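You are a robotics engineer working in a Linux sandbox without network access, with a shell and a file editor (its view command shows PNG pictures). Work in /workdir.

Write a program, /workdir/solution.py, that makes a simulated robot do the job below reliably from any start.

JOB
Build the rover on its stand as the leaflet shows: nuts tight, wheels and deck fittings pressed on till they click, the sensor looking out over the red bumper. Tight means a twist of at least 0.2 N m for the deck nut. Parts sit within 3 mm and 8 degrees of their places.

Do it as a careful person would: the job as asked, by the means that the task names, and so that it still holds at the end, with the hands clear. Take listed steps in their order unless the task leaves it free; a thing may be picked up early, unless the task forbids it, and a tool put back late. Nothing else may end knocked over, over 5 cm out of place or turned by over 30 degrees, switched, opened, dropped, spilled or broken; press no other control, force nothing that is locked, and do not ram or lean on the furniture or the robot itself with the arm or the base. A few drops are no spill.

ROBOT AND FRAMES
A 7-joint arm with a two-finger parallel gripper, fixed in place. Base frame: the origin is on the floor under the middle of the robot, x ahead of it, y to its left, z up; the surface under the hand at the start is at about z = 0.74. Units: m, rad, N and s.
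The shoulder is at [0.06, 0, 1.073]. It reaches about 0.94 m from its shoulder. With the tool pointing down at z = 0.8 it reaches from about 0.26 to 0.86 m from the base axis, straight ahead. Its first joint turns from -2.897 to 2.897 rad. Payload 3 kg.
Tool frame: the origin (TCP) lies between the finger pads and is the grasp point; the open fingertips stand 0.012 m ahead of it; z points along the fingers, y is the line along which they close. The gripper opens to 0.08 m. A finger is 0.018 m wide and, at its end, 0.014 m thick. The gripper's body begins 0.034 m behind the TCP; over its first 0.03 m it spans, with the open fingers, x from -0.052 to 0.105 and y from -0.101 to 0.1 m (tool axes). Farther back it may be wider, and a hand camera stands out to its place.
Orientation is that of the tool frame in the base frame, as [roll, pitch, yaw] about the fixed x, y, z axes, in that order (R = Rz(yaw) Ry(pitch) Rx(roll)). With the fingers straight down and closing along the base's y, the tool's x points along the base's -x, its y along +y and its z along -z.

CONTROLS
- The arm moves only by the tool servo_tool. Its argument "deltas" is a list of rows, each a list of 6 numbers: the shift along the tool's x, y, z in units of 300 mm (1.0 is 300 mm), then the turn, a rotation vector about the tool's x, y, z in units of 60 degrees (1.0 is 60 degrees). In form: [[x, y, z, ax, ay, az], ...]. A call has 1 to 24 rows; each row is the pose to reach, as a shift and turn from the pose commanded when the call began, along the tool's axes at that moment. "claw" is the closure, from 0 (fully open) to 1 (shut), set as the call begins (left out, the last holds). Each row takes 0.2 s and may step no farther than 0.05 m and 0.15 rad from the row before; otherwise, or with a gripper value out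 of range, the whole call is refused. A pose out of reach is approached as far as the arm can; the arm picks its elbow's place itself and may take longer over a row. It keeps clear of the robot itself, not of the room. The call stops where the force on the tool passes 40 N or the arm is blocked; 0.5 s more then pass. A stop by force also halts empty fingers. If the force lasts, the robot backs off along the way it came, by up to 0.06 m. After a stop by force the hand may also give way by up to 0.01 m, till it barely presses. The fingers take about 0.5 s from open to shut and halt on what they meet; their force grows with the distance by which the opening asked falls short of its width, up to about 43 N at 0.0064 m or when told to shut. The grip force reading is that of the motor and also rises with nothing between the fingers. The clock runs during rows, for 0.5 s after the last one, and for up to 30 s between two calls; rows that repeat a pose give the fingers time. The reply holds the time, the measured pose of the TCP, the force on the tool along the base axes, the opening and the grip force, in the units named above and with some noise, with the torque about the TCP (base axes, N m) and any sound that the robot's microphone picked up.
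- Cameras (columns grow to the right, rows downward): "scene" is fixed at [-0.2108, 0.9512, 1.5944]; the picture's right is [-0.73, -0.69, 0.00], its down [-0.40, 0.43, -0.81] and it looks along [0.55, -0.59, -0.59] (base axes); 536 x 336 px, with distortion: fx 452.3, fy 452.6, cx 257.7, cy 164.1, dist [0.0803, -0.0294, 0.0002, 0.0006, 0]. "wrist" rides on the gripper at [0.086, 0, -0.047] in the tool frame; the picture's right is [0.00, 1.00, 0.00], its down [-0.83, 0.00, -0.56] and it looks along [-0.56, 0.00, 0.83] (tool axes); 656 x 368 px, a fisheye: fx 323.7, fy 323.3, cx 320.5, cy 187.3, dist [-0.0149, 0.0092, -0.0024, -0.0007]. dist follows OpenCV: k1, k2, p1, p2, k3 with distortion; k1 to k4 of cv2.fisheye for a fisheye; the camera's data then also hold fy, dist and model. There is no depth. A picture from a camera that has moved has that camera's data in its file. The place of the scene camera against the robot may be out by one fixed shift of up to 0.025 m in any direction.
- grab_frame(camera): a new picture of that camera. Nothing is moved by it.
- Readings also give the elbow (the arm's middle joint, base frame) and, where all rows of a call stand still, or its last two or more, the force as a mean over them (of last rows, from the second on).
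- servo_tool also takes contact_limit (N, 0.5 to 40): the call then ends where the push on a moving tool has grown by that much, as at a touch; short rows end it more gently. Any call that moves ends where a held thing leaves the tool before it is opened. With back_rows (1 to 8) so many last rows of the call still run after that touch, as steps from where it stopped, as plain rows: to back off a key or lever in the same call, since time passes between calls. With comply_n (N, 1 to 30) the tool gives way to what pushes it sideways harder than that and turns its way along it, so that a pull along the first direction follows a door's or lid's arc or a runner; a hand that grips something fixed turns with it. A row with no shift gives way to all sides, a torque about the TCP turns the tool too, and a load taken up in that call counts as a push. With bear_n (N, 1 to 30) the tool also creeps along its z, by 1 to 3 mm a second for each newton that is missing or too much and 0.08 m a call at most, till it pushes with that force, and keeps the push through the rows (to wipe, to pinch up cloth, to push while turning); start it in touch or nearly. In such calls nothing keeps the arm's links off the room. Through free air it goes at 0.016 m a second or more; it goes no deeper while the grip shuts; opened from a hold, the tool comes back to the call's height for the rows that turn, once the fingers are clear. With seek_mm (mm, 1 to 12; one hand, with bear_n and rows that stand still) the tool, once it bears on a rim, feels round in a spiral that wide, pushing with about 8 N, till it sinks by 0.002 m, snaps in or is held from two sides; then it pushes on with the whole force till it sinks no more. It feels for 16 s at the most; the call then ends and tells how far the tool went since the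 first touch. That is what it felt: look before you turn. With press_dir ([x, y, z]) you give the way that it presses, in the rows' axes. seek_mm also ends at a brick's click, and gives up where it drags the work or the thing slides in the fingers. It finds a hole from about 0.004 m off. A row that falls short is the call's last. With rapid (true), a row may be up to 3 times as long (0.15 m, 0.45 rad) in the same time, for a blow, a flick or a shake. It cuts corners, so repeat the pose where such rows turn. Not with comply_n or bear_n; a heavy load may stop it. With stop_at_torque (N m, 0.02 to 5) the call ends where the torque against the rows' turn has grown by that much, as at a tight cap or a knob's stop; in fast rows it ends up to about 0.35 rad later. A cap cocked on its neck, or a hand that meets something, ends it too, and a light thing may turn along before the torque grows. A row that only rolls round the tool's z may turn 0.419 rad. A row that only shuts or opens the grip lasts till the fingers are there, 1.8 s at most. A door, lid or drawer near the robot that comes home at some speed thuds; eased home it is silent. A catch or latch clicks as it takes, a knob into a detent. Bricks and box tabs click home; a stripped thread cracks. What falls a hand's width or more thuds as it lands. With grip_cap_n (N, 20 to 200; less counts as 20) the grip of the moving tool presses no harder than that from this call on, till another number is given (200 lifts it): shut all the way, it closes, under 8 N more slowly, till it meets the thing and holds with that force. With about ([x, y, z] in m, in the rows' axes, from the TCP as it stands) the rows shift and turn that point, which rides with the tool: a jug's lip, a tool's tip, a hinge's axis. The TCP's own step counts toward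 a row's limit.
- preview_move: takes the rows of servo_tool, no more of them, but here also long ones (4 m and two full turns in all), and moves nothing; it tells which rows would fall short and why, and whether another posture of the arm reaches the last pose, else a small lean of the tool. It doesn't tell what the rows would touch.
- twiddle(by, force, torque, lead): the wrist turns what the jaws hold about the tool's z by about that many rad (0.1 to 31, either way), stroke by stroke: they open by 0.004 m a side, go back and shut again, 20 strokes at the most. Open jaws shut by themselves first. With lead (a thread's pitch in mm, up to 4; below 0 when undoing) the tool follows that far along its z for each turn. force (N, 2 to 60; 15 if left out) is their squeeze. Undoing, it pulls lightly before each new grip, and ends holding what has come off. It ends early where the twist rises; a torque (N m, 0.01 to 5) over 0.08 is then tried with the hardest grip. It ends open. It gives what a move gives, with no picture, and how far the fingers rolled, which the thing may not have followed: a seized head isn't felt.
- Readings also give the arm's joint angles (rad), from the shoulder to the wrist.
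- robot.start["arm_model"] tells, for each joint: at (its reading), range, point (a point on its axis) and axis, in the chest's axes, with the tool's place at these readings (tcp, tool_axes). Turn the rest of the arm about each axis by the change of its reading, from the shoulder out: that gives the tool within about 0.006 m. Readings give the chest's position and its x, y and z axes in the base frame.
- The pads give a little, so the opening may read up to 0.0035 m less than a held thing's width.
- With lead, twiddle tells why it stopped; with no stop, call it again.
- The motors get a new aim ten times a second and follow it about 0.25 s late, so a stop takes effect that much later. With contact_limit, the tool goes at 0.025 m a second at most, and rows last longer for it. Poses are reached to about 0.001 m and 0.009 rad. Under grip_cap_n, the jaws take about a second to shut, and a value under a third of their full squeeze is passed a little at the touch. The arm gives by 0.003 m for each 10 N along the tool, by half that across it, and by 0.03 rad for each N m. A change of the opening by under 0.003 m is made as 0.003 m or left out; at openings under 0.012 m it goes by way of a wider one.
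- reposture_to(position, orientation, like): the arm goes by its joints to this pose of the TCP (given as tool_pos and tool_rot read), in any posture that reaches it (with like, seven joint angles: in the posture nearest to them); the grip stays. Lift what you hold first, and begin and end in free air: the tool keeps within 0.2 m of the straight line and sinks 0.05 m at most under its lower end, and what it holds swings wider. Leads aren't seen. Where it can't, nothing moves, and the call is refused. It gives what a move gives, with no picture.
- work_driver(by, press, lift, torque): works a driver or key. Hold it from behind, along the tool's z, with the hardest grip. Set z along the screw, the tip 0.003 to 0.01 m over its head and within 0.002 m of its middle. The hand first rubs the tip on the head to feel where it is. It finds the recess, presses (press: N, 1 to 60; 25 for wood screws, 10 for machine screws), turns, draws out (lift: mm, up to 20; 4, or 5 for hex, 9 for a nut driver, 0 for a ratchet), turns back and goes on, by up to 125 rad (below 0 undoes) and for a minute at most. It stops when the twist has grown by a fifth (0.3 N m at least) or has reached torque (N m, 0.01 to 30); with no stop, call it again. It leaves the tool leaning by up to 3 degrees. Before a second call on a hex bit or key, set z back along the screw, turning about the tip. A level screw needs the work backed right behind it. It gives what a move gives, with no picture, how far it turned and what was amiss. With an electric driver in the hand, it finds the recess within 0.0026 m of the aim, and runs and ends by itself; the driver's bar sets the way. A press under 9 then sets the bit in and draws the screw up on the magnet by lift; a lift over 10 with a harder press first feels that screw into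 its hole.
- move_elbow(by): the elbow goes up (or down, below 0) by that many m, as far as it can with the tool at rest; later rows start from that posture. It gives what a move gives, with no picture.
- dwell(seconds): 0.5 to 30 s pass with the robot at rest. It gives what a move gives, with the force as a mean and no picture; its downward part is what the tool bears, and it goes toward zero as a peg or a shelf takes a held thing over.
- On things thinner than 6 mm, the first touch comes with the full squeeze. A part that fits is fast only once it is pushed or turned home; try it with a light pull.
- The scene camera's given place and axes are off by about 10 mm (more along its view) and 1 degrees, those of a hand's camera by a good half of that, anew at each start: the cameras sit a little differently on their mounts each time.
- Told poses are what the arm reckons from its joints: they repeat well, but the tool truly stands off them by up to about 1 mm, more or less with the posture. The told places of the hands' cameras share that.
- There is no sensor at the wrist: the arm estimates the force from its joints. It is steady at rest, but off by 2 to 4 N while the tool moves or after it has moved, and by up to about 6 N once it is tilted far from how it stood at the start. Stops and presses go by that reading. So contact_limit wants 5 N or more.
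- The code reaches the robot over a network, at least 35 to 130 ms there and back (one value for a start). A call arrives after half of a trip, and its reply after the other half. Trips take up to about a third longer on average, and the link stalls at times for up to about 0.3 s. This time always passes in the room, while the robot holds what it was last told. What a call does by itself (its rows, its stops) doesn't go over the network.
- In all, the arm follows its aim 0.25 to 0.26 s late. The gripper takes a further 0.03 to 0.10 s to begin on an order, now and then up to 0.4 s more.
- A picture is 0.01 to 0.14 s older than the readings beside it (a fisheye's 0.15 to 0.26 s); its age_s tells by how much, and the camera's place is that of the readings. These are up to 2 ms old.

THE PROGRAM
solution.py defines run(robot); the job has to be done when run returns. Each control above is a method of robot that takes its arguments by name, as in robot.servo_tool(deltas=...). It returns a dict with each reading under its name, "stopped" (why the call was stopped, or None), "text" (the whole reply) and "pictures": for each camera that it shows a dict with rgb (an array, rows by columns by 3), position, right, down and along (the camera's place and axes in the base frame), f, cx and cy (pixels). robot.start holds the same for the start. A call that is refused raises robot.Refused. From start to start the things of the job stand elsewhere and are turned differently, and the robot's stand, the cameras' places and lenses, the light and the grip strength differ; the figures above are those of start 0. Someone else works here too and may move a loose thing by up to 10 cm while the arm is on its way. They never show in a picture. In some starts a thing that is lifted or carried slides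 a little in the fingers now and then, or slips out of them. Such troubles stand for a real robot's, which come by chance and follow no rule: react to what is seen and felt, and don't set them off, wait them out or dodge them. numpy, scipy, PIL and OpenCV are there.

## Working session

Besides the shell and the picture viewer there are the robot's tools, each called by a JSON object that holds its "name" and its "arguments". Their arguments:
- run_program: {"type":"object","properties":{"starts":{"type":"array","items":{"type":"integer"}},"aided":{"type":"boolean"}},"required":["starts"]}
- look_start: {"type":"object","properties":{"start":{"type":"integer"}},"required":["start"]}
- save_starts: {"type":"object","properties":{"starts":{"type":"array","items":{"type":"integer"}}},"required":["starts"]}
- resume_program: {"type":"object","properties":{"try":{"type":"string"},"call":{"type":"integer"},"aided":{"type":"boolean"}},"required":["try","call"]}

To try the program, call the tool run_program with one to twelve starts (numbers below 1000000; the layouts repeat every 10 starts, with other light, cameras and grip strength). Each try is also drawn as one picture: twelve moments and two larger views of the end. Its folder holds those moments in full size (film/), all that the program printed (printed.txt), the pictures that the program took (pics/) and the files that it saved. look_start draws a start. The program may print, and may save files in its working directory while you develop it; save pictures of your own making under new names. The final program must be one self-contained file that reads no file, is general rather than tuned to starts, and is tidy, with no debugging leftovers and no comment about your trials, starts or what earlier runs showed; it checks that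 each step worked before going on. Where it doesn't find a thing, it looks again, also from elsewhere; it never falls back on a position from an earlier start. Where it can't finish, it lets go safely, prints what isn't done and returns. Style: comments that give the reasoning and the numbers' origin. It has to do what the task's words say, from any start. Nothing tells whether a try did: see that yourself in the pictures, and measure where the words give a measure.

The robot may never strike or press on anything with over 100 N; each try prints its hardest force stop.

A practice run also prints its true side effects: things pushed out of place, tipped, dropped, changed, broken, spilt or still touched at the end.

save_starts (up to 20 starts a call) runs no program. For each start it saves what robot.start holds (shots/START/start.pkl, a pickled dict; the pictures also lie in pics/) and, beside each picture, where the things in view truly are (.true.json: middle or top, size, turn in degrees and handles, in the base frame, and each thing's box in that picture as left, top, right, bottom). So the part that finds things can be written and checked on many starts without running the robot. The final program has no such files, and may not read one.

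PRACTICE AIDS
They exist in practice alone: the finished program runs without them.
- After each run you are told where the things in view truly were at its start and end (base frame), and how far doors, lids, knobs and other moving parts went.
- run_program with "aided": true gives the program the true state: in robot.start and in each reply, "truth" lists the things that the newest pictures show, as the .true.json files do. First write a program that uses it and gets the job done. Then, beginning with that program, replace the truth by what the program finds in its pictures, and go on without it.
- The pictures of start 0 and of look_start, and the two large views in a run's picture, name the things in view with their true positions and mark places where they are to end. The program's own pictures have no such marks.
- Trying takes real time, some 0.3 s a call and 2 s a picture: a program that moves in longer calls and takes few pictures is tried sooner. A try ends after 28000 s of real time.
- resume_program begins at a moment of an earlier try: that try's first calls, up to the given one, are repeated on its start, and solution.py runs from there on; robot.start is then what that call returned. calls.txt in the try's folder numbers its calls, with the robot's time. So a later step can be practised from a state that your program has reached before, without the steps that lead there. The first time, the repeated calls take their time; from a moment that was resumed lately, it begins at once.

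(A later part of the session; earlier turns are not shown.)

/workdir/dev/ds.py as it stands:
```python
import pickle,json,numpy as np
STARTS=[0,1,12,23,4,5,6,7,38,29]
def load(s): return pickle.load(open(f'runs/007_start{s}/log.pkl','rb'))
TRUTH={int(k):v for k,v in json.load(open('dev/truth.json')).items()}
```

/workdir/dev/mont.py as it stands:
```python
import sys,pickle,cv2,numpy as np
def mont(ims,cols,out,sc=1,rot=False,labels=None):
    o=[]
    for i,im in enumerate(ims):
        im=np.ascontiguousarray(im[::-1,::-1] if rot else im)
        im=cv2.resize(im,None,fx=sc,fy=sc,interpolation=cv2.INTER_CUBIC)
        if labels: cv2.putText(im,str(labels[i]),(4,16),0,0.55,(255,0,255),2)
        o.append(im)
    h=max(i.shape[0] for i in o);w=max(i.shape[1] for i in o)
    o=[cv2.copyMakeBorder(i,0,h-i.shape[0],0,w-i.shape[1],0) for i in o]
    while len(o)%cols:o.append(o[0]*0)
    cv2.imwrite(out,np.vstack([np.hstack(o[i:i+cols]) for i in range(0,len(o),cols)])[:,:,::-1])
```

```bash
cd /workdir && cat src/e_find.py src/f_arm.py
```

```text
# ---------------------------------------------------------------------------
# Finding things: colour blobs say where to try, a drawn template says how the
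# thing lies, and its edges then give the exact pose.
# ---------------------------------------------------------------------------
UNKNOWN = COLOUR["hand"]


def match_table():
    """MATCH[expected, seen]: +1 where a pixel bears a paint out, -1 where it belies it."""
    M = 2 * np.eye(len(PAINT)) - 1
    c = COLOUR
    M[c["brass"], c["yellow"]] = 1
    M[[c["brass"], c["yellow"]], c["wood"]] = 0  # yellow blurred into grey
    M[c["white"], c["wood"]] = 0  # white lit by the cradle
    M[c["steel"], [c["table"], c["white"], c["black"]]] = 0, 0.6, -0.4
    M[c["hole"], [c["table"], c["black"], c["wood"], c["yellow"], c["white"], c["orange"]]] = 0.5, 1, 0.5, 0, 0, 0
    M[:, UNKNOWN] = M[UNKNOWN] = M[c["table"]] = 0
    return M


MATCH = match_table()


def paints(picture):
    """The paint of each pixel.  The limits lie midway between the paints' hues and saturations."""
    hue, sat, value = cv2.split(cv2.cvtColor(cv2.GaussianBlur(picture.rgb, (3, 3), 0.6), cv2.COLOR_RGB2HSV))
    hue = (hue + 60) % 360 - 60
    label = np.where(sat < 0.33, COLOUR["table"], UNKNOWN).astype(np.uint8)
    label[(value < 0.45) & (sat < 0.5)] = COLOUR["black"]
    for name, low, high, least in (("wood", 20, 48, 0.33), ("blue", 205, 240, 0.5), ("red", -25, 11, 0.5),
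                                   ("orange", 11, 30, 0.66), ("yellow", 31, 64, 0.62), ("green", 95, 155, 0.33)):
        label[(hue > low) & (hue < high) & (sat > least) & (value > (0.45 if name == "wood" else 0.18))] = COLOUR[name]
    # White is grey that is brighter than any 45 mm square of grey it could be part of.
    grey = label == COLOUR["table"]
    span = (picture.eye[2] - TABLE_Z) / max(-picture.T[2, 2], 0.6)
    square = np.ones((int(picture.focal[0] * 0.045 / span) | 1,) * 2, np.uint8)
    inner = cv2.erode(grey.astype(np.uint8), np.ones((5, 5), np.uint8)) > 0
    floor = cv2.erode(np.where(inner, cv2.blur(value, (5, 5)), 9).astype(np.float32), square)
    ground = cv2.dilate(np.where(floor < 9, floor, 0).astype(np.float32), square)
    label[grey & (value > 1.2 * ground)] = COLOUR["white"]
    columns, rows = np.meshgrid(*map(np.arange, picture.size))
    label[~picture.inside(np.dstack([columns, rows]), 1)] = UNKNOWN
    return cover(picture, label, picture.hand)


def cover(picture, label, bodies):
    """Blot these bodies out of a picture of labels."""
    for body in bodies:
        for solid in body.shape.solids:
            points = apply(body.T @ solid.T, solid.points)
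            points = points[unit(points - picture.eye) @ picture.T[:3, 2] > 0.3]
            if len(points) > 2:
                hull = cv2.convexHull(np.round(picture.project(points)).astype(np.int32))
                cv2.fillConvexPoly(label, hull, UNKNOWN)
                cv2.polylines(label, [hull], True, UNKNOWN, 3)
    return label


def blobs(picture, label, colour, z):
    """Middle (at height z) and area of each patch of one paint."""
    mask = cv2.morphologyEx((label == colour).astype(np.uint8), cv2.MORPH_OPEN, np.ones((2, 2), np.uint8))
    _, _, stats, centres = cv2.connectedComponentsWithStats(mask)
    keep = np.flatnonzero(stats[1:, 4] > 12) + 1
    if not len(keep):
        return []
    points = picture.on_plane(centres[keep], z)
    areas = stats[keep, 4] * ((points - picture.eye) ** 2).sum(1) / picture.focal.prod()
    return list(zip(points, areas))


def template(picture, body, count, others=()):
    """A grid of pixels over the body, the paint that each should show, and the grid's pitch."""
    reach = picture.focal[0] * body.shape.radius / np.linalg.norm(body.middle - picture.eye) * 1.1
    steps = np.linspace(-reach, reach, count)
    pixels = picture.project(body.middle) + np.stack(np.meshgrid(steps, steps), -1).reshape(-1, 2)
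    _, colour, normal, owner = cast([body, *others], picture.eye, picture.rays(pixels))
    colour[(colour == COLOUR["white"]) & (normal[:, 2] < 0.7)] = COLOUR["steel"]  # in shade it is as grey as the table
    hit = owner[:, 0] == 0
    return pixels[hit], colour[hit], steps[1] - steps[0]


def look_up(label, pixels):
    u = np.clip(np.round(pixels).astype(int), 0, np.array(label.shape[::-1]) - 1)
    return label[u[..., 1], u[..., 0]]


def slide(picture, label, body, count, stride):
    """Slide the body's template over the labels: the best share of it borne out, and the pose there."""
    pixels, colour, pitch = template(picture, body, count)
    steps = np.arange(-6, 7) * pitch * stride
    shifts = np.stack(np.meshgrid(steps, steps), -1).reshape(-1, 2)
    score = MATCH[colour, look_up(label, pixels + shifts[:, None])].sum(1) - 1e-3 * np.abs(shifts).sum(1)
    best = score.argmax()
    middle = picture.on_plane(picture.project(body.middle) + shifts[best], body.middle[2])[0]
    return score[best] / max(len(colour), 1), moved(body.T, middle - body.middle)


def spun(T, about, angle):
    """T turned about the upright through a point."""
    return pose(about) @ rot_z(angle) @ pose(-about) @ T


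def guesses(picture, label, kind, rests, spot):
    """The poses near the spot under which the kind best covers the labels."""
    rough = []
    for rest in rests:
        alike = kind.fold if abs(rest[2, 2]) > 0.9 else 1
        turns = 24 // alike if alike else 1
        trials = [slide(picture, label, Part(kind, shift(*spot[:2]) @ rot_z(i * 15 * DEG) @ rest), 20, 1.2)
                  for i in range(turns)]
        rough += [t for i, t in enumerate(trials) if t[0] >= max(trials[i - 1][0], trials[(i + 1) % turns][0])]
    rough.sort(key=lambda t: -t[0])
    fine = [max((slide(picture, label, Part(kind, spun(T, apply(T, kind.shape.middle), a * DEG)), 32, 0.4)
                 for a in (0, -5, 5, -10, 10)), key=lambda t: t[0])
            for share, T in rough[:4] if share > max(0.1, 0.65 * rough[0][0])]
    return [T for share, T in fine if share > max(0.15, 0.7 * max(f[0] for f in fine))]


def likeness(body, pictures, others):
    """How well the paints agree, from -1 to 1.  Small patches, like a wheel's cap, weigh more than their share."""
    total, count = np.zeros(len(PAINT)), np.zeros(len(PAINT))
    for picture in pictures:
        pixels, colour, _ = template(picture, body, 40, others)
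        seen = look_up(picture.labels, pixels)
        told = (seen != UNKNOWN) & ((colour != COLOUR["steel"]) | (MATCH[colour, seen] != 0))
        np.add.at(total, colour[told], MATCH[colour, seen][told])
        np.add.at(count, colour[told], 1)
    return (total / np.sqrt(count + 9)).sum() / max((count / np.sqrt(count + 9)).sum(), 1e-6)


def seeing(body, pictures, most):
    """The nearest of the pictures that have the body in their frame."""
    fit_in = [p for p in pictures if p.inside(p.project(body.middle), 8)]
    return sorted(fit_in, key=lambda p: np.linalg.norm(p.eye - body.middle))[:most]


def near(body, others, distance=0.12):
    return [o for o in others if o is not body and
            np.linalg.norm(o.middle - body.middle) < distance + o.shape.radius + body.shape.radius]


# A part on the table may shift and turn on it; the table's height is known to about half a millimetre.
ON_TABLE = np.array([10 * MM, 10 * MM, 0.3 * MM, 0.2 * DEG, 0.2 * DEG, 20 * DEG])


SURE = 0.45  # a score that only the real thing gets; look-alikes stay under 0.3


def judge(part, pictures, others, slack=ON_TABLE, axes=None, reaches=(6, 4, 3, 2, 2)):
    """Fit the part and score it from 0 to 1 by its edges and its paints."""
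    others = near(part, others)
    share, weight = fit(part, pictures, others, slack, axes, reaches)
    part.score = share * max(likeness(part, pictures, others), 0) * min(weight / 8, 1)
    return part.score


def overlap(a, b):
    inner = apply(a.T, 0.5 * (a.shape.points[::5] + a.shape.middle))
    return b.distance(inner).min() < 0


def search(kind, wanted, pictures, known, where, fallen=False):
    """What looks like this kind at places that `where` admits, the best first."""
    rests = kind.rests if fallen else kind.rests[:kind.usual]
    height = apply(rests[0], kind.shape.middle)[2]
    size = kind.shape.radius ** 2
    seeds = []
    for picture in pictures:
        label = cover(picture, picture.labels.copy(), known)
        seeds += [(np.linalg.norm(spot - picture.eye) * (1 + abs(np.log(area / size / 1.3))), spot, picture, label)
                  for spot, area in blobs(picture, label, kind.key, height)
                  if 0.08 * size < area < 8 * size and where(spot)]
    best = []
    for _, spot, picture, label in sorted(seeds, key=lambda s: s[0]):
        if any(p.score > SURE and np.linalg.norm(p.middle - spot) < 0.9 * kind.shape.radius for p in best):
            continue
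        for T in guesses(picture, label, kind, rests, spot):
            part = Part(kind, T)
            judge(part, seeing(part, pictures, 3), known)
            rivals = [p for p in best if overlap(part, p)]
            if part.score > max([0.1] + [p.score for p in rivals]) and \
                    not any(overlap(part, o) for o in near(part, known, 0)):
                best = [p for p in best if p not in rivals] + [part]
        if sum(p.score > SURE for p in best) >= wanted:
            break
    return sorted(best, key=lambda p: -p.score)


def find_leaflet(pictures, chassis):
    """The leaflet leans back at 60 degrees behind the rover; its white foot is a long straight edge on the table."""
    back, across = np.meshgrid(np.arange(0.1, 0.5, 0.004), np.arange(-0.6, 0.6, 0.005), indexing="ij")
    grid = np.stack([-back, across, 0 * back], -1)
    best = -np.inf, None
    for yaw in np.arange(-26, 27, 2) * DEG:
        F = pose(np.r_[chassis.T[:2, 3], TABLE_Z]) @ rot_z(heading(chassis.T[:, 0]) + yaw)
        step, count = np.zeros((2, len(back) - 3, back.shape[1]))
        for picture in pictures:
            pixels = picture.project(apply(F, grid))
            white, seen = sample(picture.rgb, pixels).min(2), look_up(picture.labels, pixels) != UNKNOWN
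            both = seen[3:] & seen[:-3]
            step += both * (np.clip(white[3:] - np.maximum(white[:-3], 0.85), 0, 0.35) - 0.1)
            count += both
        score = cv2.blur(step / np.maximum(count, 1), (int(LEAFLET_WIDTH / 0.005), 1), borderType=cv2.BORDER_CONSTANT)
        i, j = np.unravel_index(score.argmax(), score.shape)
        if score[i, j] > best[0]:
            best = score[i, j], F @ pose(grid[i + 1, j]) @ rot_y(60 * DEG)
    return Body(LEAFLET, best[1]) if best[0] > 0.06 else None


# ---------------------------------------------------------------------------
# The arm
# ---------------------------------------------------------------------------
class Trouble(Exception):
    """A step did not go as planned; the caller makes things safe and tries again."""


class Kinematics:
    """The arm's own model, to tell beforehand what it can reach and along which way."""

    def __init__(self, start):
        model = start["arm_model"]
        chest = pose(start["chest position"], np.array(start["chest axes"]).T)
        self.at = np.array(model["at"])
        self.low, self.high = np.array(model["range"]).T
        self.points = apply(chest, model["point"])
        self.axes = unit(np.array(model["axis"]) @ chest[:3, :3].T)
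        tool = np.array(model["tool_axes"])
        self.home = chest @ frame(tool[2], tool[0], model["tcp"])
        self.shoulder = self.points[0]
        self.cross = np.cross(np.eye(3), self.axes[:, None])

    def forward(self, q):
        """Tool poses, joint points and joint axes for a batch of postures."""
        n = len(q)
        R, p = np.tile(np.eye(3), (n, 1, 1)), np.zeros((n, 3))
        points, axes = np.zeros((n, 7, 3)), np.zeros((n, 7, 3))
        a = (q - self.at)[..., None, None]
        turns = np.eye(3) + np.sin(a) * self.cross + (1 - np.cos(a)) * (self.cross @ self.cross)
        for j in range(7):
            points[:, j], axes[:, j] = R @ self.points[j] + p, R @ self.axes[j]
            R = R @ turns[:, j]
            p = points[:, j] - R @ self.points[j]
        T = np.tile(np.eye(4), (n, 1, 1))
        T[:, :3, :3], T[:, :3, 3] = R, p
        return T @ self.home, points, axes

    def seed(self, T):
        """The plain elbow-up posture that faces each pose."""
        q = np.tile([0.0, 0.6, 0.0, 1.9, 0.0, 0.6, 0.0], (len(T), 1))
        wrist = T[:, :3, 3] - 0.2 * T[:, :3, 2] - self.shoulder
        q[:, 0] = np.arctan2(wrist[:, 1], wrist[:, 0])
        now = self.forward(q)[0]
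        spin = Rotation.from_matrix(now[:, :3, :3].transpose(0, 2, 1) @ T[:, :3, :3]).as_quat()
        middle = (self.low[6] + self.high[6]) / 2
        q[:, 6] = middle + wrap(2 * np.arctan2(spin[:, 2], spin[:, 3]) - middle)
        return q

    def solve(self, T, q=None, margin=0.08):
        """Damped least squares for a batch of poses: postures, and which are reached."""
        T = np.asarray(T)
        q = self.seed(T) if q is None else np.array(np.broadcast_to(q, (len(T), 7)))
        low, high = self.low + margin, self.high - margin
        low[3] = 0.6  # the elbow is stretched at 0.47 rad
        q = np.clip(q, low, high)
        miss, live = np.full(len(T), np.inf), np.arange(len(T))
        for k in range(30):
            now, points, axes = self.forward(q[live])
            spin = np.cross(now[:, :3, :3], T[live, :3, :3], axis=1).sum(2) / 2
            error = np.hstack([T[live, :3, 3] - now[:, :3, 3], 0.3 * spin])
            size = np.linalg.norm(error, axis=1) + ((now[:, :3, :3] * T[live, :3, :3]).sum((1, 2)) < 1)
            go = (size > 0.0005) & ((k < 8) | (size < 0.97 * miss[live]))
            miss[live], live = size, live[go]
            if not len(live):
                break
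            J = np.concatenate([np.cross(axes, now[:, None, :3, 3] - points), 0.3 * axes], 2)[go]
            free = np.ones((len(live), 7, 1))
            for _ in range(2):  # a joint that is at its end and pushed outward sits the step out
                W = J * free
                step = (W @ np.linalg.solve(W.transpose(0, 2, 1) @ W + 0.0004 * np.eye(6), error[go, :, None]))[..., 0]
                free[((q[live] <= low) & (step < 0)) | ((q[live] >= high) & (step > 0))] = 0
            step /= np.maximum(1, np.abs(step).max(1, keepdims=True) / 0.4)
            q[live] = np.clip(q[live] + step, low, high)
        return q, miss < 0.001


FAR = 0.02  # clearances beyond this are not told apart
HAND_BOXES = np.array([np.r_[s.T[:3, 3], s.half] for s in PALM.solids + FINGER.solids])


class Room:
    """Everything that the hand has to keep off."""

    def __init__(self, bodies, leaflet):
        self.leaflet = leaflet
        self.clouds = [(b.middle, b.shape.radius, apply(b.T, b.shape.points)) for b in bodies + [leaflet] if b]
        self.tops = [(middle[:2], radius, points[:, 2].max()) for middle, radius, points in self.clouds[:len(bodies)]]

    def points(self, middle, radius, lowest):
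        clouds = [p for m, r, p in self.clouds if np.linalg.norm(m - middle) < r + radius + FAR]
        points = np.vstack(clouds + [np.zeros((0, 3))])
        return points[points[:, 2] > lowest - FAR]

    @staticmethod
    def boxes(opening):
        middle, half = HAND_BOXES[:, :3].copy(), HAND_BOXES[:, 3:]
        middle[len(PALM.solids):, 1] += opening / 2
        return middle, half

    @staticmethod
    def height(tool, opening=0.04):
        """How far the hand's lowest corner is above the table."""
        middle, half = Room.boxes(opening)
        x, y, z = tool[2, :3]
        return (middle @ [x, -abs(y), z] - half @ np.abs([x, y, z])).min() + tool[2, 3] - TABLE_Z

    def clearance(self, tool, opening):
        """The least distance from the hand to any thing.  The hand is alike on both sides of its y = 0."""
        points = self.points(apply(tool, [0.02, 0, -0.08]), 0.17, TABLE_Z + self.height(tool))
        p = (points - tool[:3, 3]) @ tool[:3, :3]
        p[:, 1] = np.abs(p[:, 1])
        p = p[(p[:, 2] < 0.012 + FAR) & (p[:, 1] < 0.102 + FAR) & (np.abs(p[:, 0] - 0.027) < 0.079 + FAR)]
        middle, half = self.boxes(opening)
        beyond = np.maximum(np.abs(p[:, None] - middle) - half, 0)
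        return np.sqrt((beyond ** 2).sum(2).min(initial=FAR ** 2))

    def load_clearance(self, body):
        points = self.points(body.middle, body.shape.radius, apply(body.T, body.shape.points)[:, 2].min())
        points = points[np.linalg.norm(points - body.middle, axis=1) < body.shape.radius + FAR]
        return min(body.distance(points).min(), FAR) if len(points) else FAR

    def links_clear(self, joints):
        """For a batch of postures: whether wrist and forearm, 65 mm thick about their axes, pass."""
        links = np.stack([joints[:, 5], 0.6 * joints[:, 5] + 0.4 * joints[:, 3]], 1)
        clear = links[..., 2] > TABLE_Z + 0.08
        for middle, radius, top in self.tops:
            clear &= (links[..., 2] > top + 0.07) | (np.linalg.norm(links[..., :2] - middle, axis=2) > radius + 0.07)
        if self.leaflet:
            clear &= self.leaflet.distance(links) > 0.08
        return clear.all(1)


# The wrist camera in the tool frame, as far as choosing viewpoints needs it.
CAMERA = frame([-0.56, 0, 0.83], EY, (0.086, 0, -0.047))
OPEN = 0.08


class Arm:
    def __init__(self, robot):
        self.robot, self.reading = robot, robot.start
        self.kinematics = Kinematics(robot.start)
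        self.mount = np.eye(4)
        self.load = None  # the part in the fingers ...
        self.hold = None  # ... and the tool's pose in that part's frame

    @property
    def T(self):
        return pose(self.reading["tool_pos"], Rotation.from_euler("xyz", self.reading["tool_rot"]).as_matrix())

    @property
    def opening(self):
        return self.reading["grip_width"]

    @property
    def force(self):
        return np.array(self.reading["force"])

    def call(self, control, **arguments):
        try:
            self.reading = getattr(self.robot, control)(**arguments)
        except self.robot.Refused as refusal:
            raise Trouble(f"{control} was refused: {refusal}")
        if self.load:
            self.load.T = self.T @ inv(self.hold)
        return self.reading

    def rows(self, poses, **options):
        """Pass through these poses.  Returns whether the arm went all the way.

        A call's rows count from the pose last commanded, for which the measured one stands in."""
        origin = self.T
        for i in range(0, len(poses), 20):
            steps = [inv(origin) @ T for T in poses[i:i + 20]]
            deltas = [[float(v) for v in np.r_[D[:3, 3] / 0.3, rotvec(D) / (60 * DEG)]] for D in steps]
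            reply = self.call("servo_tool", deltas=deltas, **options)
            if reply["stopped"] or "out of reach" in reply["text"]:
                return False
            origin = origin @ steps[-1]
        return True

    def line(self, T, step=0.02, **options):
        distance, angle = gap(self.T, T)
        n = int(max(distance / step, angle / 0.1)) + 1
        return self.rows([blend(self.T, T, k / n) for k in range(1, n + 1)], **options)

    def grip(self, opening):
        self.rows([self.T], claw=float(np.clip(1 - opening / OPEN, 0, 1)))

    def picture(self):
        time.sleep(0.7)  # the arm settles, and the picture is up to 0.26 s old
        data = self.robot.grab_frame(camera="wrist")["pictures"]["wrist"]
        return Picture(data, self.mount, fingers(self.T, self.opening))

    def reaches(self, poses, room):
        q, good = self.kinematics.solve(poses)
        return good & room.links_clear(self.kinematics.forward(q)[1])

    def way(self, goal, height, room):
        """Poses along a sweep of the joints to the goal, by way of the given height; None if it has none."""
        start, kinematics = self.T, self.kinematics
        ends, good = kinematics.solve([start, goal], [self.reading["joint angles"], kinematics.seed(goal[None])[0]])
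        stops = [ends[0]]
        for T, q in zip((start, goal), ends):
            # At full stretch the tool can rise only by coming nearer.
            inward = -level(heading(T[:3, 3]))
            above = [moved(T, max(height - T[2, 3], 0) * (EZ + k * inward)) for k in (0, 0.3, 0.7, 1.2)]
            solved, reached = kinematics.solve(above, q)
            if not reached.any():
                return None
            stops.append(solved[reached.argmax()])
        stops.append(ends[1])
        sweep = np.vstack([np.linspace(a, b, int(np.abs(b - a).max() / 0.01) + 2) for a, b in zip(stops, stops[1:])])
        poses, joints, _ = kinematics.forward(sweep)
        if not good[1] or room.links_clear(joints).mean() < room.links_clear(joints[:1]).mean():
            return None
        return list(poses)

    def travel(self, goal, room, opening=None):
        """Go to the goal by the lowest way that keeps clear of things."""
        width = max(self.opening, opening or 0)

        def margin(T):
            clear = min(room.clearance(T, width), room.height(T))
            return min(clear, room.load_clearance(Body(self.load.shape, T @ inv(self.hold)))) if self.load else clear

        start = self.T
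        ends = [(T[:3, 3], margin(T)) for T in (start, goal)]

        def safe(T):
            # Near the ends the way may be as narrow as they are.  Elsewhere it passes above the
            # tallest loose thing (a wheel in its cradle, 61 mm), in case one has been moved.
            close = [clear for p, clear in ends if np.linalg.norm(T[:2, 3] - p[:2]) < 0.03]
            hanging = self.load.shape.radius if self.load else 0
            high = min(room.height(T), T[2, 3] - TABLE_Z - min(hanging, 0.045)) > 0.07
            return margin(T) > 0.7 * min(close + [FAR]) - MM and (bool(close) or high)

        for height in (0, 0.87, 0.92, 0.98, 1.06, 1.12):
            poses = self.way(goal, height, room)
            if poses and all(safe(T) for T in thin(poses, 0.012, 0.06)):
                options = {} if opening is None else {"claw": float(np.clip(1 - opening / OPEN, 0, 1))}
                self.rows(thin([start] + poses + [goal], 0.035, 0.13), **options)
                distance, angle = gap(self.T, goal)
                if self.reading["stopped"] or distance > 0.008 or angle > 0.05:
                    raise Trouble("the arm was stopped on its way")
                if distance > 0.0012 or angle > 0.012:
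                    self.line(goal)
                return
        raise Trouble("there is no clear way")


def thin(poses, step, angle):
    """As few of the poses after the first as keep the steps between them this short."""
    kept = [poses[0]]
    for last, T in zip(poses, poses[1:]):
        # The trace of the turn between two poses gives its angle.
        if np.linalg.norm(T[:3, 3] - kept[-1][:3, 3]) > step or \
                (T[:3, :3] * kept[-1][:3, :3]).sum() < 1 + 2 * np.cos(angle):
            kept.append(last)
    return kept[1:] + [poses[-1]]
```

```bash
cd /workdir && cat src/g_plan.py dev/t12.py dev/lib.py
```

```text
# ---------------------------------------------------------------------------
# Planning how to take a part and where to put it
# ---------------------------------------------------------------------------
GAP = 2 * MM      # the least that the hand keeps from any thing
LOW = 1.6 * MM    # ... and from the table, whose height is better known
HOVER = 0.065     # from this far behind a grasp the camera sees the part in the middle of its picture
RELEASE = 5 * MM  # the fingers let go by opening this much wider than the part


class Seat:
    """Where a part belongs: its pose on the chassis, the way it goes on, and how far that is from the first touch."""

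    def __init__(self, name, T, entry, way=-EZ):
        self.kind, self.T, self.entry, self.way = KINDS[name], T, entry * MM, way
        self.part = None


def seats():
    """The leaflet's steps 2 to 10, in its order."""
    def at(x, y, z, R=np.eye(4)):
        return shift(x * MM, y * MM, z * MM) @ R

    # Each motor's shaft points outward, its yellow end toward the nearer end of the chassis.
    motors = [at(39 * sx, 40 * sy, 11, frame(-sx * sy * EZ, -sx * EX)) for sx, sy in CORNERS]
    return [
        [Seat("power pack", at(0, 0, 9.5), 6)],
        [Seat("motor", T, 6) for T in motors],
        [Seat("spacer", at(52 * s, 0, 11), 40) for s in (1, -1)],
        [Seat("deck", at(0, 0, 22), 18)],
        [Seat("nut", at(52 * s, 0, 33), 14) for s in (1, -1)],
        [Seat("wheel", at(58.5 * sx, 65.4 * sy, 11, frame(sy * EY, EX)), 10, -sy * EY) for sx, sy in CORNERS],
        [Seat("control unit", at(0, 0, 37), 16)],
        [Seat("beacon", at(95, 38 * s, 26), 8) for s in (1, -1)],
        [Seat("sensor", at(95, 0, 26), 9)]]


class Grasp:
    def __init__(self, hold, width, cost):
        self.hold, self.width, self.cost = hold, width, cost  # hold: the tool's pose in the part's frame
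        self.opening = self.exit = None


def lean(T):
    """The tool's angle from straight down."""
    return np.arccos(np.clip(-T[2, 2], -1, 1))


def grasps(kind, T, tilts, rest=None):
    """Ways to hold a part that lies at T, tilted about the closing axis by each of these degrees.

    With a rest, they also serve to set it down that way up; without, to fit it."""
    found = []
    for rank, (point, axis, width) in enumerate(kind.grips):
        for spin in np.arange(0, 360, 180 if kind.fold else 15) * DEG:
            y = T[:3, :3] @ (np.cos(spin) * axis if kind.fold else level(spin))
            if abs(y[2]) > 0.55:
                continue
            upright = frame(-EZ + y * y[2], np.cross(EZ, y), apply(T, point))
            for tilt in tilts:
                tool = upright @ rot_y(tilt * DEG)
                rise = max(LOW - Room.height(tool, width + 0.016), kind.rise if rest is None else 0)
                hold, more = inv(T) @ moved(tool, rise * EZ), 0
                if rest is not None:
                    more = max(LOW - Room.height(rest @ hold, width + 0.01), 0)
                    hold = moved(hold, more * rest[2, :3])
                # The pads reach 12 mm past the TCP, so it may stand off the grip's point by nearly that.
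                if max(rise, more) < 11.5 * MM and rise + more < 18 * MM:
                    steep = abs(tilt) * DEG if rest is None else max(abs(tilt) * DEG, lean(rest @ hold))
                    if steep < 61 * DEG:
                        found.append(Grasp(hold, width, rank + (rise + more) / (8 * MM) + 3 * steep + 6 * abs(y[2])))
    return found


def alike(kind):
    """The turns that leave a part of this kind as it was."""
    turns = [rot_z(a) for a in np.arange(0, 360, 360 / (kind.fold or 24)) * DEG]
    return turns + [T @ rot_x(np.pi) for T in turns] if kind.name in ("nut", "spacer") else turns


def awkward(tool):
    """A cost for wrist turns away from the middle of the last joint's range."""
    return abs(wrap(heading(tool[:3, 1]) - heading(tool[:3, 3]) - 0.75 * np.pi)) ** 2 / 12


class Planner:
    """Plans for one part, among the bodies that are there besides it."""

    def __init__(self, arm, kind, bodies, leaflet, chassis, targets, spots):
        self.arm, self.kind, self.chassis, self.spots = arm, kind, chassis, spots
        self.goals = [(seat, chassis @ seat.T @ S) for seat in targets for S in alike(kind)]
        self.seatings = {}
        self.room = Room(bodies, leaflet)

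    def reachable(self, tools):
        """Which of these poses the arm reaches, and the hover behind each as well."""
        if not len(tools):
            return np.zeros(0, bool)
        tools = np.array(tools)
        return self.arm.reaches(np.vstack([tools, tools @ shift(z=-HOVER)]), self.room).reshape(2, -1).all(0)

    def entry(self, tool, opening):
        """The clearance of the hand as it comes down its own axis to the pose."""
        clear = FAR
        for back in (0, 0.012, 0.03, HOVER):
            clear = min(clear, self.room.clearance(tool @ shift(z=-back), opening))
            if clear < 0.5 * GAP:
                break
        return clear

    def exit(self, T, grasp):
        """A way (two steps) to lift the held part out; None if it is hemmed in."""
        tool = T @ grasp.hold
        back = -tool[:3, 2]
        snug = min(self.room.load_clearance(Body(self.kind.shape, T)), 1.5 * MM) - 0.5 * MM
        for way in (EZ, back, unit(back * [1, 1, 0.3])):
            path = [3 * MM * EZ + d * way for d in (0, 0.01, 0.022, 0.036, 0.05, HOVER)]
            if all(self.room.clearance(moved(tool, p), grasp.width) > GAP and
                   self.room.load_clearance(Body(self.kind.shape, moved(T, p))) > snug for p in path) and \
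                    self.arm.reaches([moved(tool, path[-1])], self.room)[0]:
                return path[0], path[-1]
        return None

    def can_take(self, T, grasp):
        """Whether the hand gets in and out.  Settles how wide it opens and which way it leaves."""
        tool = T @ grasp.hold
        if Room([Body(self.kind.shape, T)], None).clearance(tool, grasp.width + 4 * MM) < 1.2 * MM:
            return False
        for spare, least in ((16, 2 * GAP), (11, 1.5 * GAP), (7, GAP)):
            grasp.opening = min(grasp.width + spare * MM, OPEN)
            if self.entry(tool, grasp.opening) >= least:
                grasp.exit = self.exit(T, grasp)
                return grasp.exit is not None
        return False

    def takes(self, T, options):
        """Those of the grasps that can be made, the plain and roomy ones first."""
        options = [g for g, ok in zip(options, self.reachable([T @ g.hold for g in options])) if ok]
        queue = sorted((g.cost + awkward(T @ g.hold), i, False) for i, g in enumerate(options))
        while queue:
            cost, i, measured = heapq.heappop(queue)
            if not measured:
                room = self.room.clearance(T @ options[i].hold, options[i].width + 7 * MM)
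                if room >= GAP:
                    heapq.heappush(queue, (cost + 3 * max(1 - room / 0.01, 0), i, True))
            elif self.can_take(T, options[i]):
                yield options[i]

    def seating(self, grasp):
        """The best seat for a part held so, and the tool's pose there; None if the hand can't get to any.

        Parts are fitted with the tool pointing down, except that a wheel may be held at a slant."""
        hold = grasp.hold if self.kind.fold else rot_z(-heading(grasp.hold[:, 1])) @ grasp.hold
        key = tuple(np.round(np.r_[hold[:3, 3] / MM, hold[:3, 1:3].ravel() * 10]) + 0.0)
        if key not in self.seatings:
            limit = (50 if self.kind.name == "wheel" else 3) * DEG
            goals = [(seat, T @ hold) for seat, T in self.goals if lean(T @ hold) < limit]
            goals = [g for g, ok in zip(goals, self.reachable([tool for _, tool in goals])) if ok]
            best = np.inf, None
            for cost, i in sorted((4 * lean(tool) + awkward(tool), i) for i, (_, tool) in enumerate(goals)):
                seat, tool = goals[i]
                if cost < best[0]:
                    start = moved(tool, -self.chassis[:3, :3] @ seat.way * (seat.entry + 0.012))
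                    clear = min(self.entry(tool, grasp.width + RELEASE), self.entry(start, grasp.width))
                    cost += 3 * max(1 - clear / 0.006, 0)
                    if clear > 0.5 * GAP and cost < best[0]:
                        best = cost, goals[i]
            self.seatings[key] = best[1]
        return self.seatings[key]

    def direct(self, T):
        """A grasp with which the part goes straight to a seat: (grasp, seat, the tool's pose there), or None."""
        wheel = self.kind.name == "wheel"
        if wheel or not self.turns_needed(T):
            options = grasps(self.kind, T, (0, 20, -20, 45, -45) if wheel else (0,))
            for grasp in itertools.islice(self.takes(T, options), 30):
                if self.seating(grasp):
                    return (grasp, *self.seating(grasp))
        return None

    def turns_needed(self, T):
        """How many quarter turns lie between a part at T and the nearest of its seats."""
        nearest = max(T[2, :3] @ goal[2, :3] for _, goal in self.goals)
        return int(round(np.arccos(np.clip(nearest, -1, 1)) / (np.pi / 2)))

    def puts(self, grasp, rest):
        """Poses in which the part, held so, can be set down in that rest at a free spot."""
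        poses = [shift(*spot) @ rot_z(yaw) @ rest for spot in self.spots for yaw in np.arange(0, 360, 30) * DEG]
        tools = [T @ grasp.hold for T in poses]
        # Leaning toward the robot is easy for the arm; leaning away it soon meets a joint's end.
        costs = [i // 12 * 0.3 + awkward(tool) + 2 * max(tool[:2, 2] @ unit(tool[:2, 3]), 0)
                 for i, tool in enumerate(tools)]
        reached = self.reachable(tools)
        for i in np.argsort(costs):
            if reached[i] and self.entry(tools[i], grasp.width + 2 * RELEASE) > 3 * GAP and \
                    self.room.load_clearance(Body(self.kind.shape, poses[i])) > 0.015:
                yield poses[i]

    def staged(self, T, level_move=True):
        """A grasp and a pose on the table that bring the part nearer to being fitted: (grasp, pose), or None.

        That is a quarter turn toward its seat or, failing that, a move to where such a turn or the fitting works."""
        needed = self.turns_needed(T)
        turned = {tuple(np.round(R[2, :3]) + 0.0): R for R in (R @ S for S in alike(self.kind) for R in self.kind.rests)
                  if self.turns_needed(R) == needed - 1 and abs(R[2, :3] @ T[2, :3]) < 0.5}
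        for rest in [*turned.values(), resting(self.kind.shape, T)][:len(turned) + level_move]:
            options = grasps(self.kind, T, np.arange(-60, 61, 5), rest)
            for grasp in itertools.islice(self.takes(T, options), 6):
                for put in itertools.islice(self.puts(grasp, rest), 12):
                    turns = self.turns_needed(put)
                    if self.direct(put) or 0 < turns < needed or (turns and self.staged(put, False)):
                        return grasp, put
        return None


def free_spots(part, bodies, chassis, table):
    """Roomy places to set the part down: between things that lie on the table, in easy reach, off the rover."""
    grid = np.stack(np.meshgrid(np.arange(-0.3, 0.3, 0.015), np.arange(-0.6, 0.6, 0.015), 0), -1).reshape(-1, 3)
    grid = grid[(np.abs(grid[:, 0] - 0.01) > 0.16) | (np.abs(grid[:, 1]) > 0.15)]
    points = apply(chassis, grid)
    points[:, 2] = TABLE_Z + 0.01
    reach = np.hypot(points[:, 0], points[:, 1])
    inside = np.array([cv2.pointPolygonTest(table, (float(x), float(y)), True) for x, y, _ in points])
    room = np.min([b.distance(points) for b in bodies], 0) - min(part.shape.radius, 0.06)
    merit = np.minimum(room, 0.07) - 0.3 * np.maximum(np.abs(reach - 0.53) - 0.13, 0) \
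        - 0.04 * np.linalg.norm(points - part.middle, axis=1)
    merit[(inside < 0.5 * part.shape.radius) | (room < 0.015) | (reach < 0.33)] = -np.inf
    spots = []
    while len(spots) < 6 and merit.max() > -np.inf:
        spots.append(points[merit.argmax(), :2])
        merit[np.linalg.norm(points[:, :2] - spots[-1], axis=1) < 0.05] = -np.inf
    return spots
exec(open('dev/lib.py').read())
W=pickle.load(open('dev/worlds.pkl','rb'))
class R: pass
HALF=Shape(box("wood",50,20,(0,5)),*[box("wood",(17*s,23*s),20,(5,10)) for s in(1,-1)])
for s in [int(a) for a in sys.argv[1:]]:
    r=R();r.start=pickle.load(open(f'shots/{s}/start.pkl','rb'));arm=Arm(r)
    C,lf,ps=W[s];lf=Body(LEAFLET,lf);parts=[Part(KINDS[n],T) for n,T in ps]
    fixed=[Body(CHASSIS,C),Body(STAND,C)]+[Body(HALF,pose([*p.T[:2,3],TABLE_Z])@rot_z(heading(p.T[:,2])+np.pi/2)) for p in parts if p.kind.name=='wheel']
    table=cv2.convexHull(np.vstack([apply(b.T,b.shape.points)[:,:2] for b in parts+fixed]).astype(np.float32))
    steps=seats();t0=time.time();print('start',s)
    def planner(p,targets,ghost=[]):
        o=fixed+[q for q in parts if q is not p]+ghost
        return Planner(arm,p.kind,o,lf,C,targets,free_spots(p,o+[lf],C,table))
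    def d(T,g):return f'lean {lean(T@g.hold)/DEG:.0f} op+{(g.opening-g.width)*1000:.0f} w{g.width*1000:.0f}'
    for step in steps:
        while any(not z.part for z in step):
            targets=[z for z in step if not z.part];loose=[p for p in parts if p.kind is step[0].kind and not p.fitted]
            t=time.time()
            for p in loose:
                r=planner(p,targets).direct(p.T)
                if r:
                    g,seat,T=r;T=T@inv(g.hold)
                    if lean(p.T@g.hold)>0.1 or g.opening-g.width<0.012 or time.time()-t>3:print('  ',p.kind.name,d(p.T,g),round(time.time()-t,1))
                    p.T=T;p.fitted=True;seat.part=p;break
            else:
                for p in loose:
                    r=planner(p,targets).staged(p.T)
                    if r:
                        g,T=r;print('  ',p.kind.name,'STAGE',apply(inv(C),p.middle)[:2],d(p.T,g),'->',apply(inv(C),T[:3,3])[:2],f'lean {lean(T@g.hold)/DEG:.0f}',round(time.time()-t,1));p.T=T;break
                else:
                    print('  FAIL',step[0].kind.name,[apply(inv(C),p.middle)[:2] for p in loose],round(time.time()-t,1))
                    for p,z in zip(loose,targets):p.T=C@z.T;p.fitted=True;z.part=p
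    print('  total',round(time.time()-t0))
import sys,glob,pickle,json; sys.path.insert(0,'dev')
for f in sorted(glob.glob('src/[a-y]_*.py')): exec(compile(open(f).read(),f,'exec'))
from mont import mont
from ds import *
np.set_printoptions(suppress=True,linewidth=170,precision=3)
def overlay(p,bodies,others=(),sc=4,pad=15,gain=120,found=True):
    E=[Edges(p,b,[o for o in list(bodies)+list(others) if o is not b]) for b in bodies]; E=[e for e in E if len(e.points)]
    U=p.project(np.vstack([apply(b.T,b.shape.points) for b in bodies]))
    lo=np.clip(U.min(0)-pad,0,p.size-20).astype(int);hi=np.clip(U.max(0)+pad,lo+20,p.size).astype(int)
    im=np.clip(p.rgb[lo[1]:hi[1],lo[0]:hi[0]]*gain,0,255).astype(np.uint8)
    im=cv2.resize(im,None,fx=sc,fy=sc,interpolation=cv2.INTER_CUBIC)
    for e in E:
        e.search(2); r=e.misfit()
        for u,w,s,m in zip(e.pixels(),e.weight,e.strength,r):
            c=(0,255,0) if s>0.3 and abs(m)<0.7 else (255,0,255)
            cv2.circle(im,tuple((((u-lo+0.5)*sc-0.5)*4).astype(int)),5 if w>0.3 else 2,c,-1,cv2.LINE_AA,2)
    return im
```

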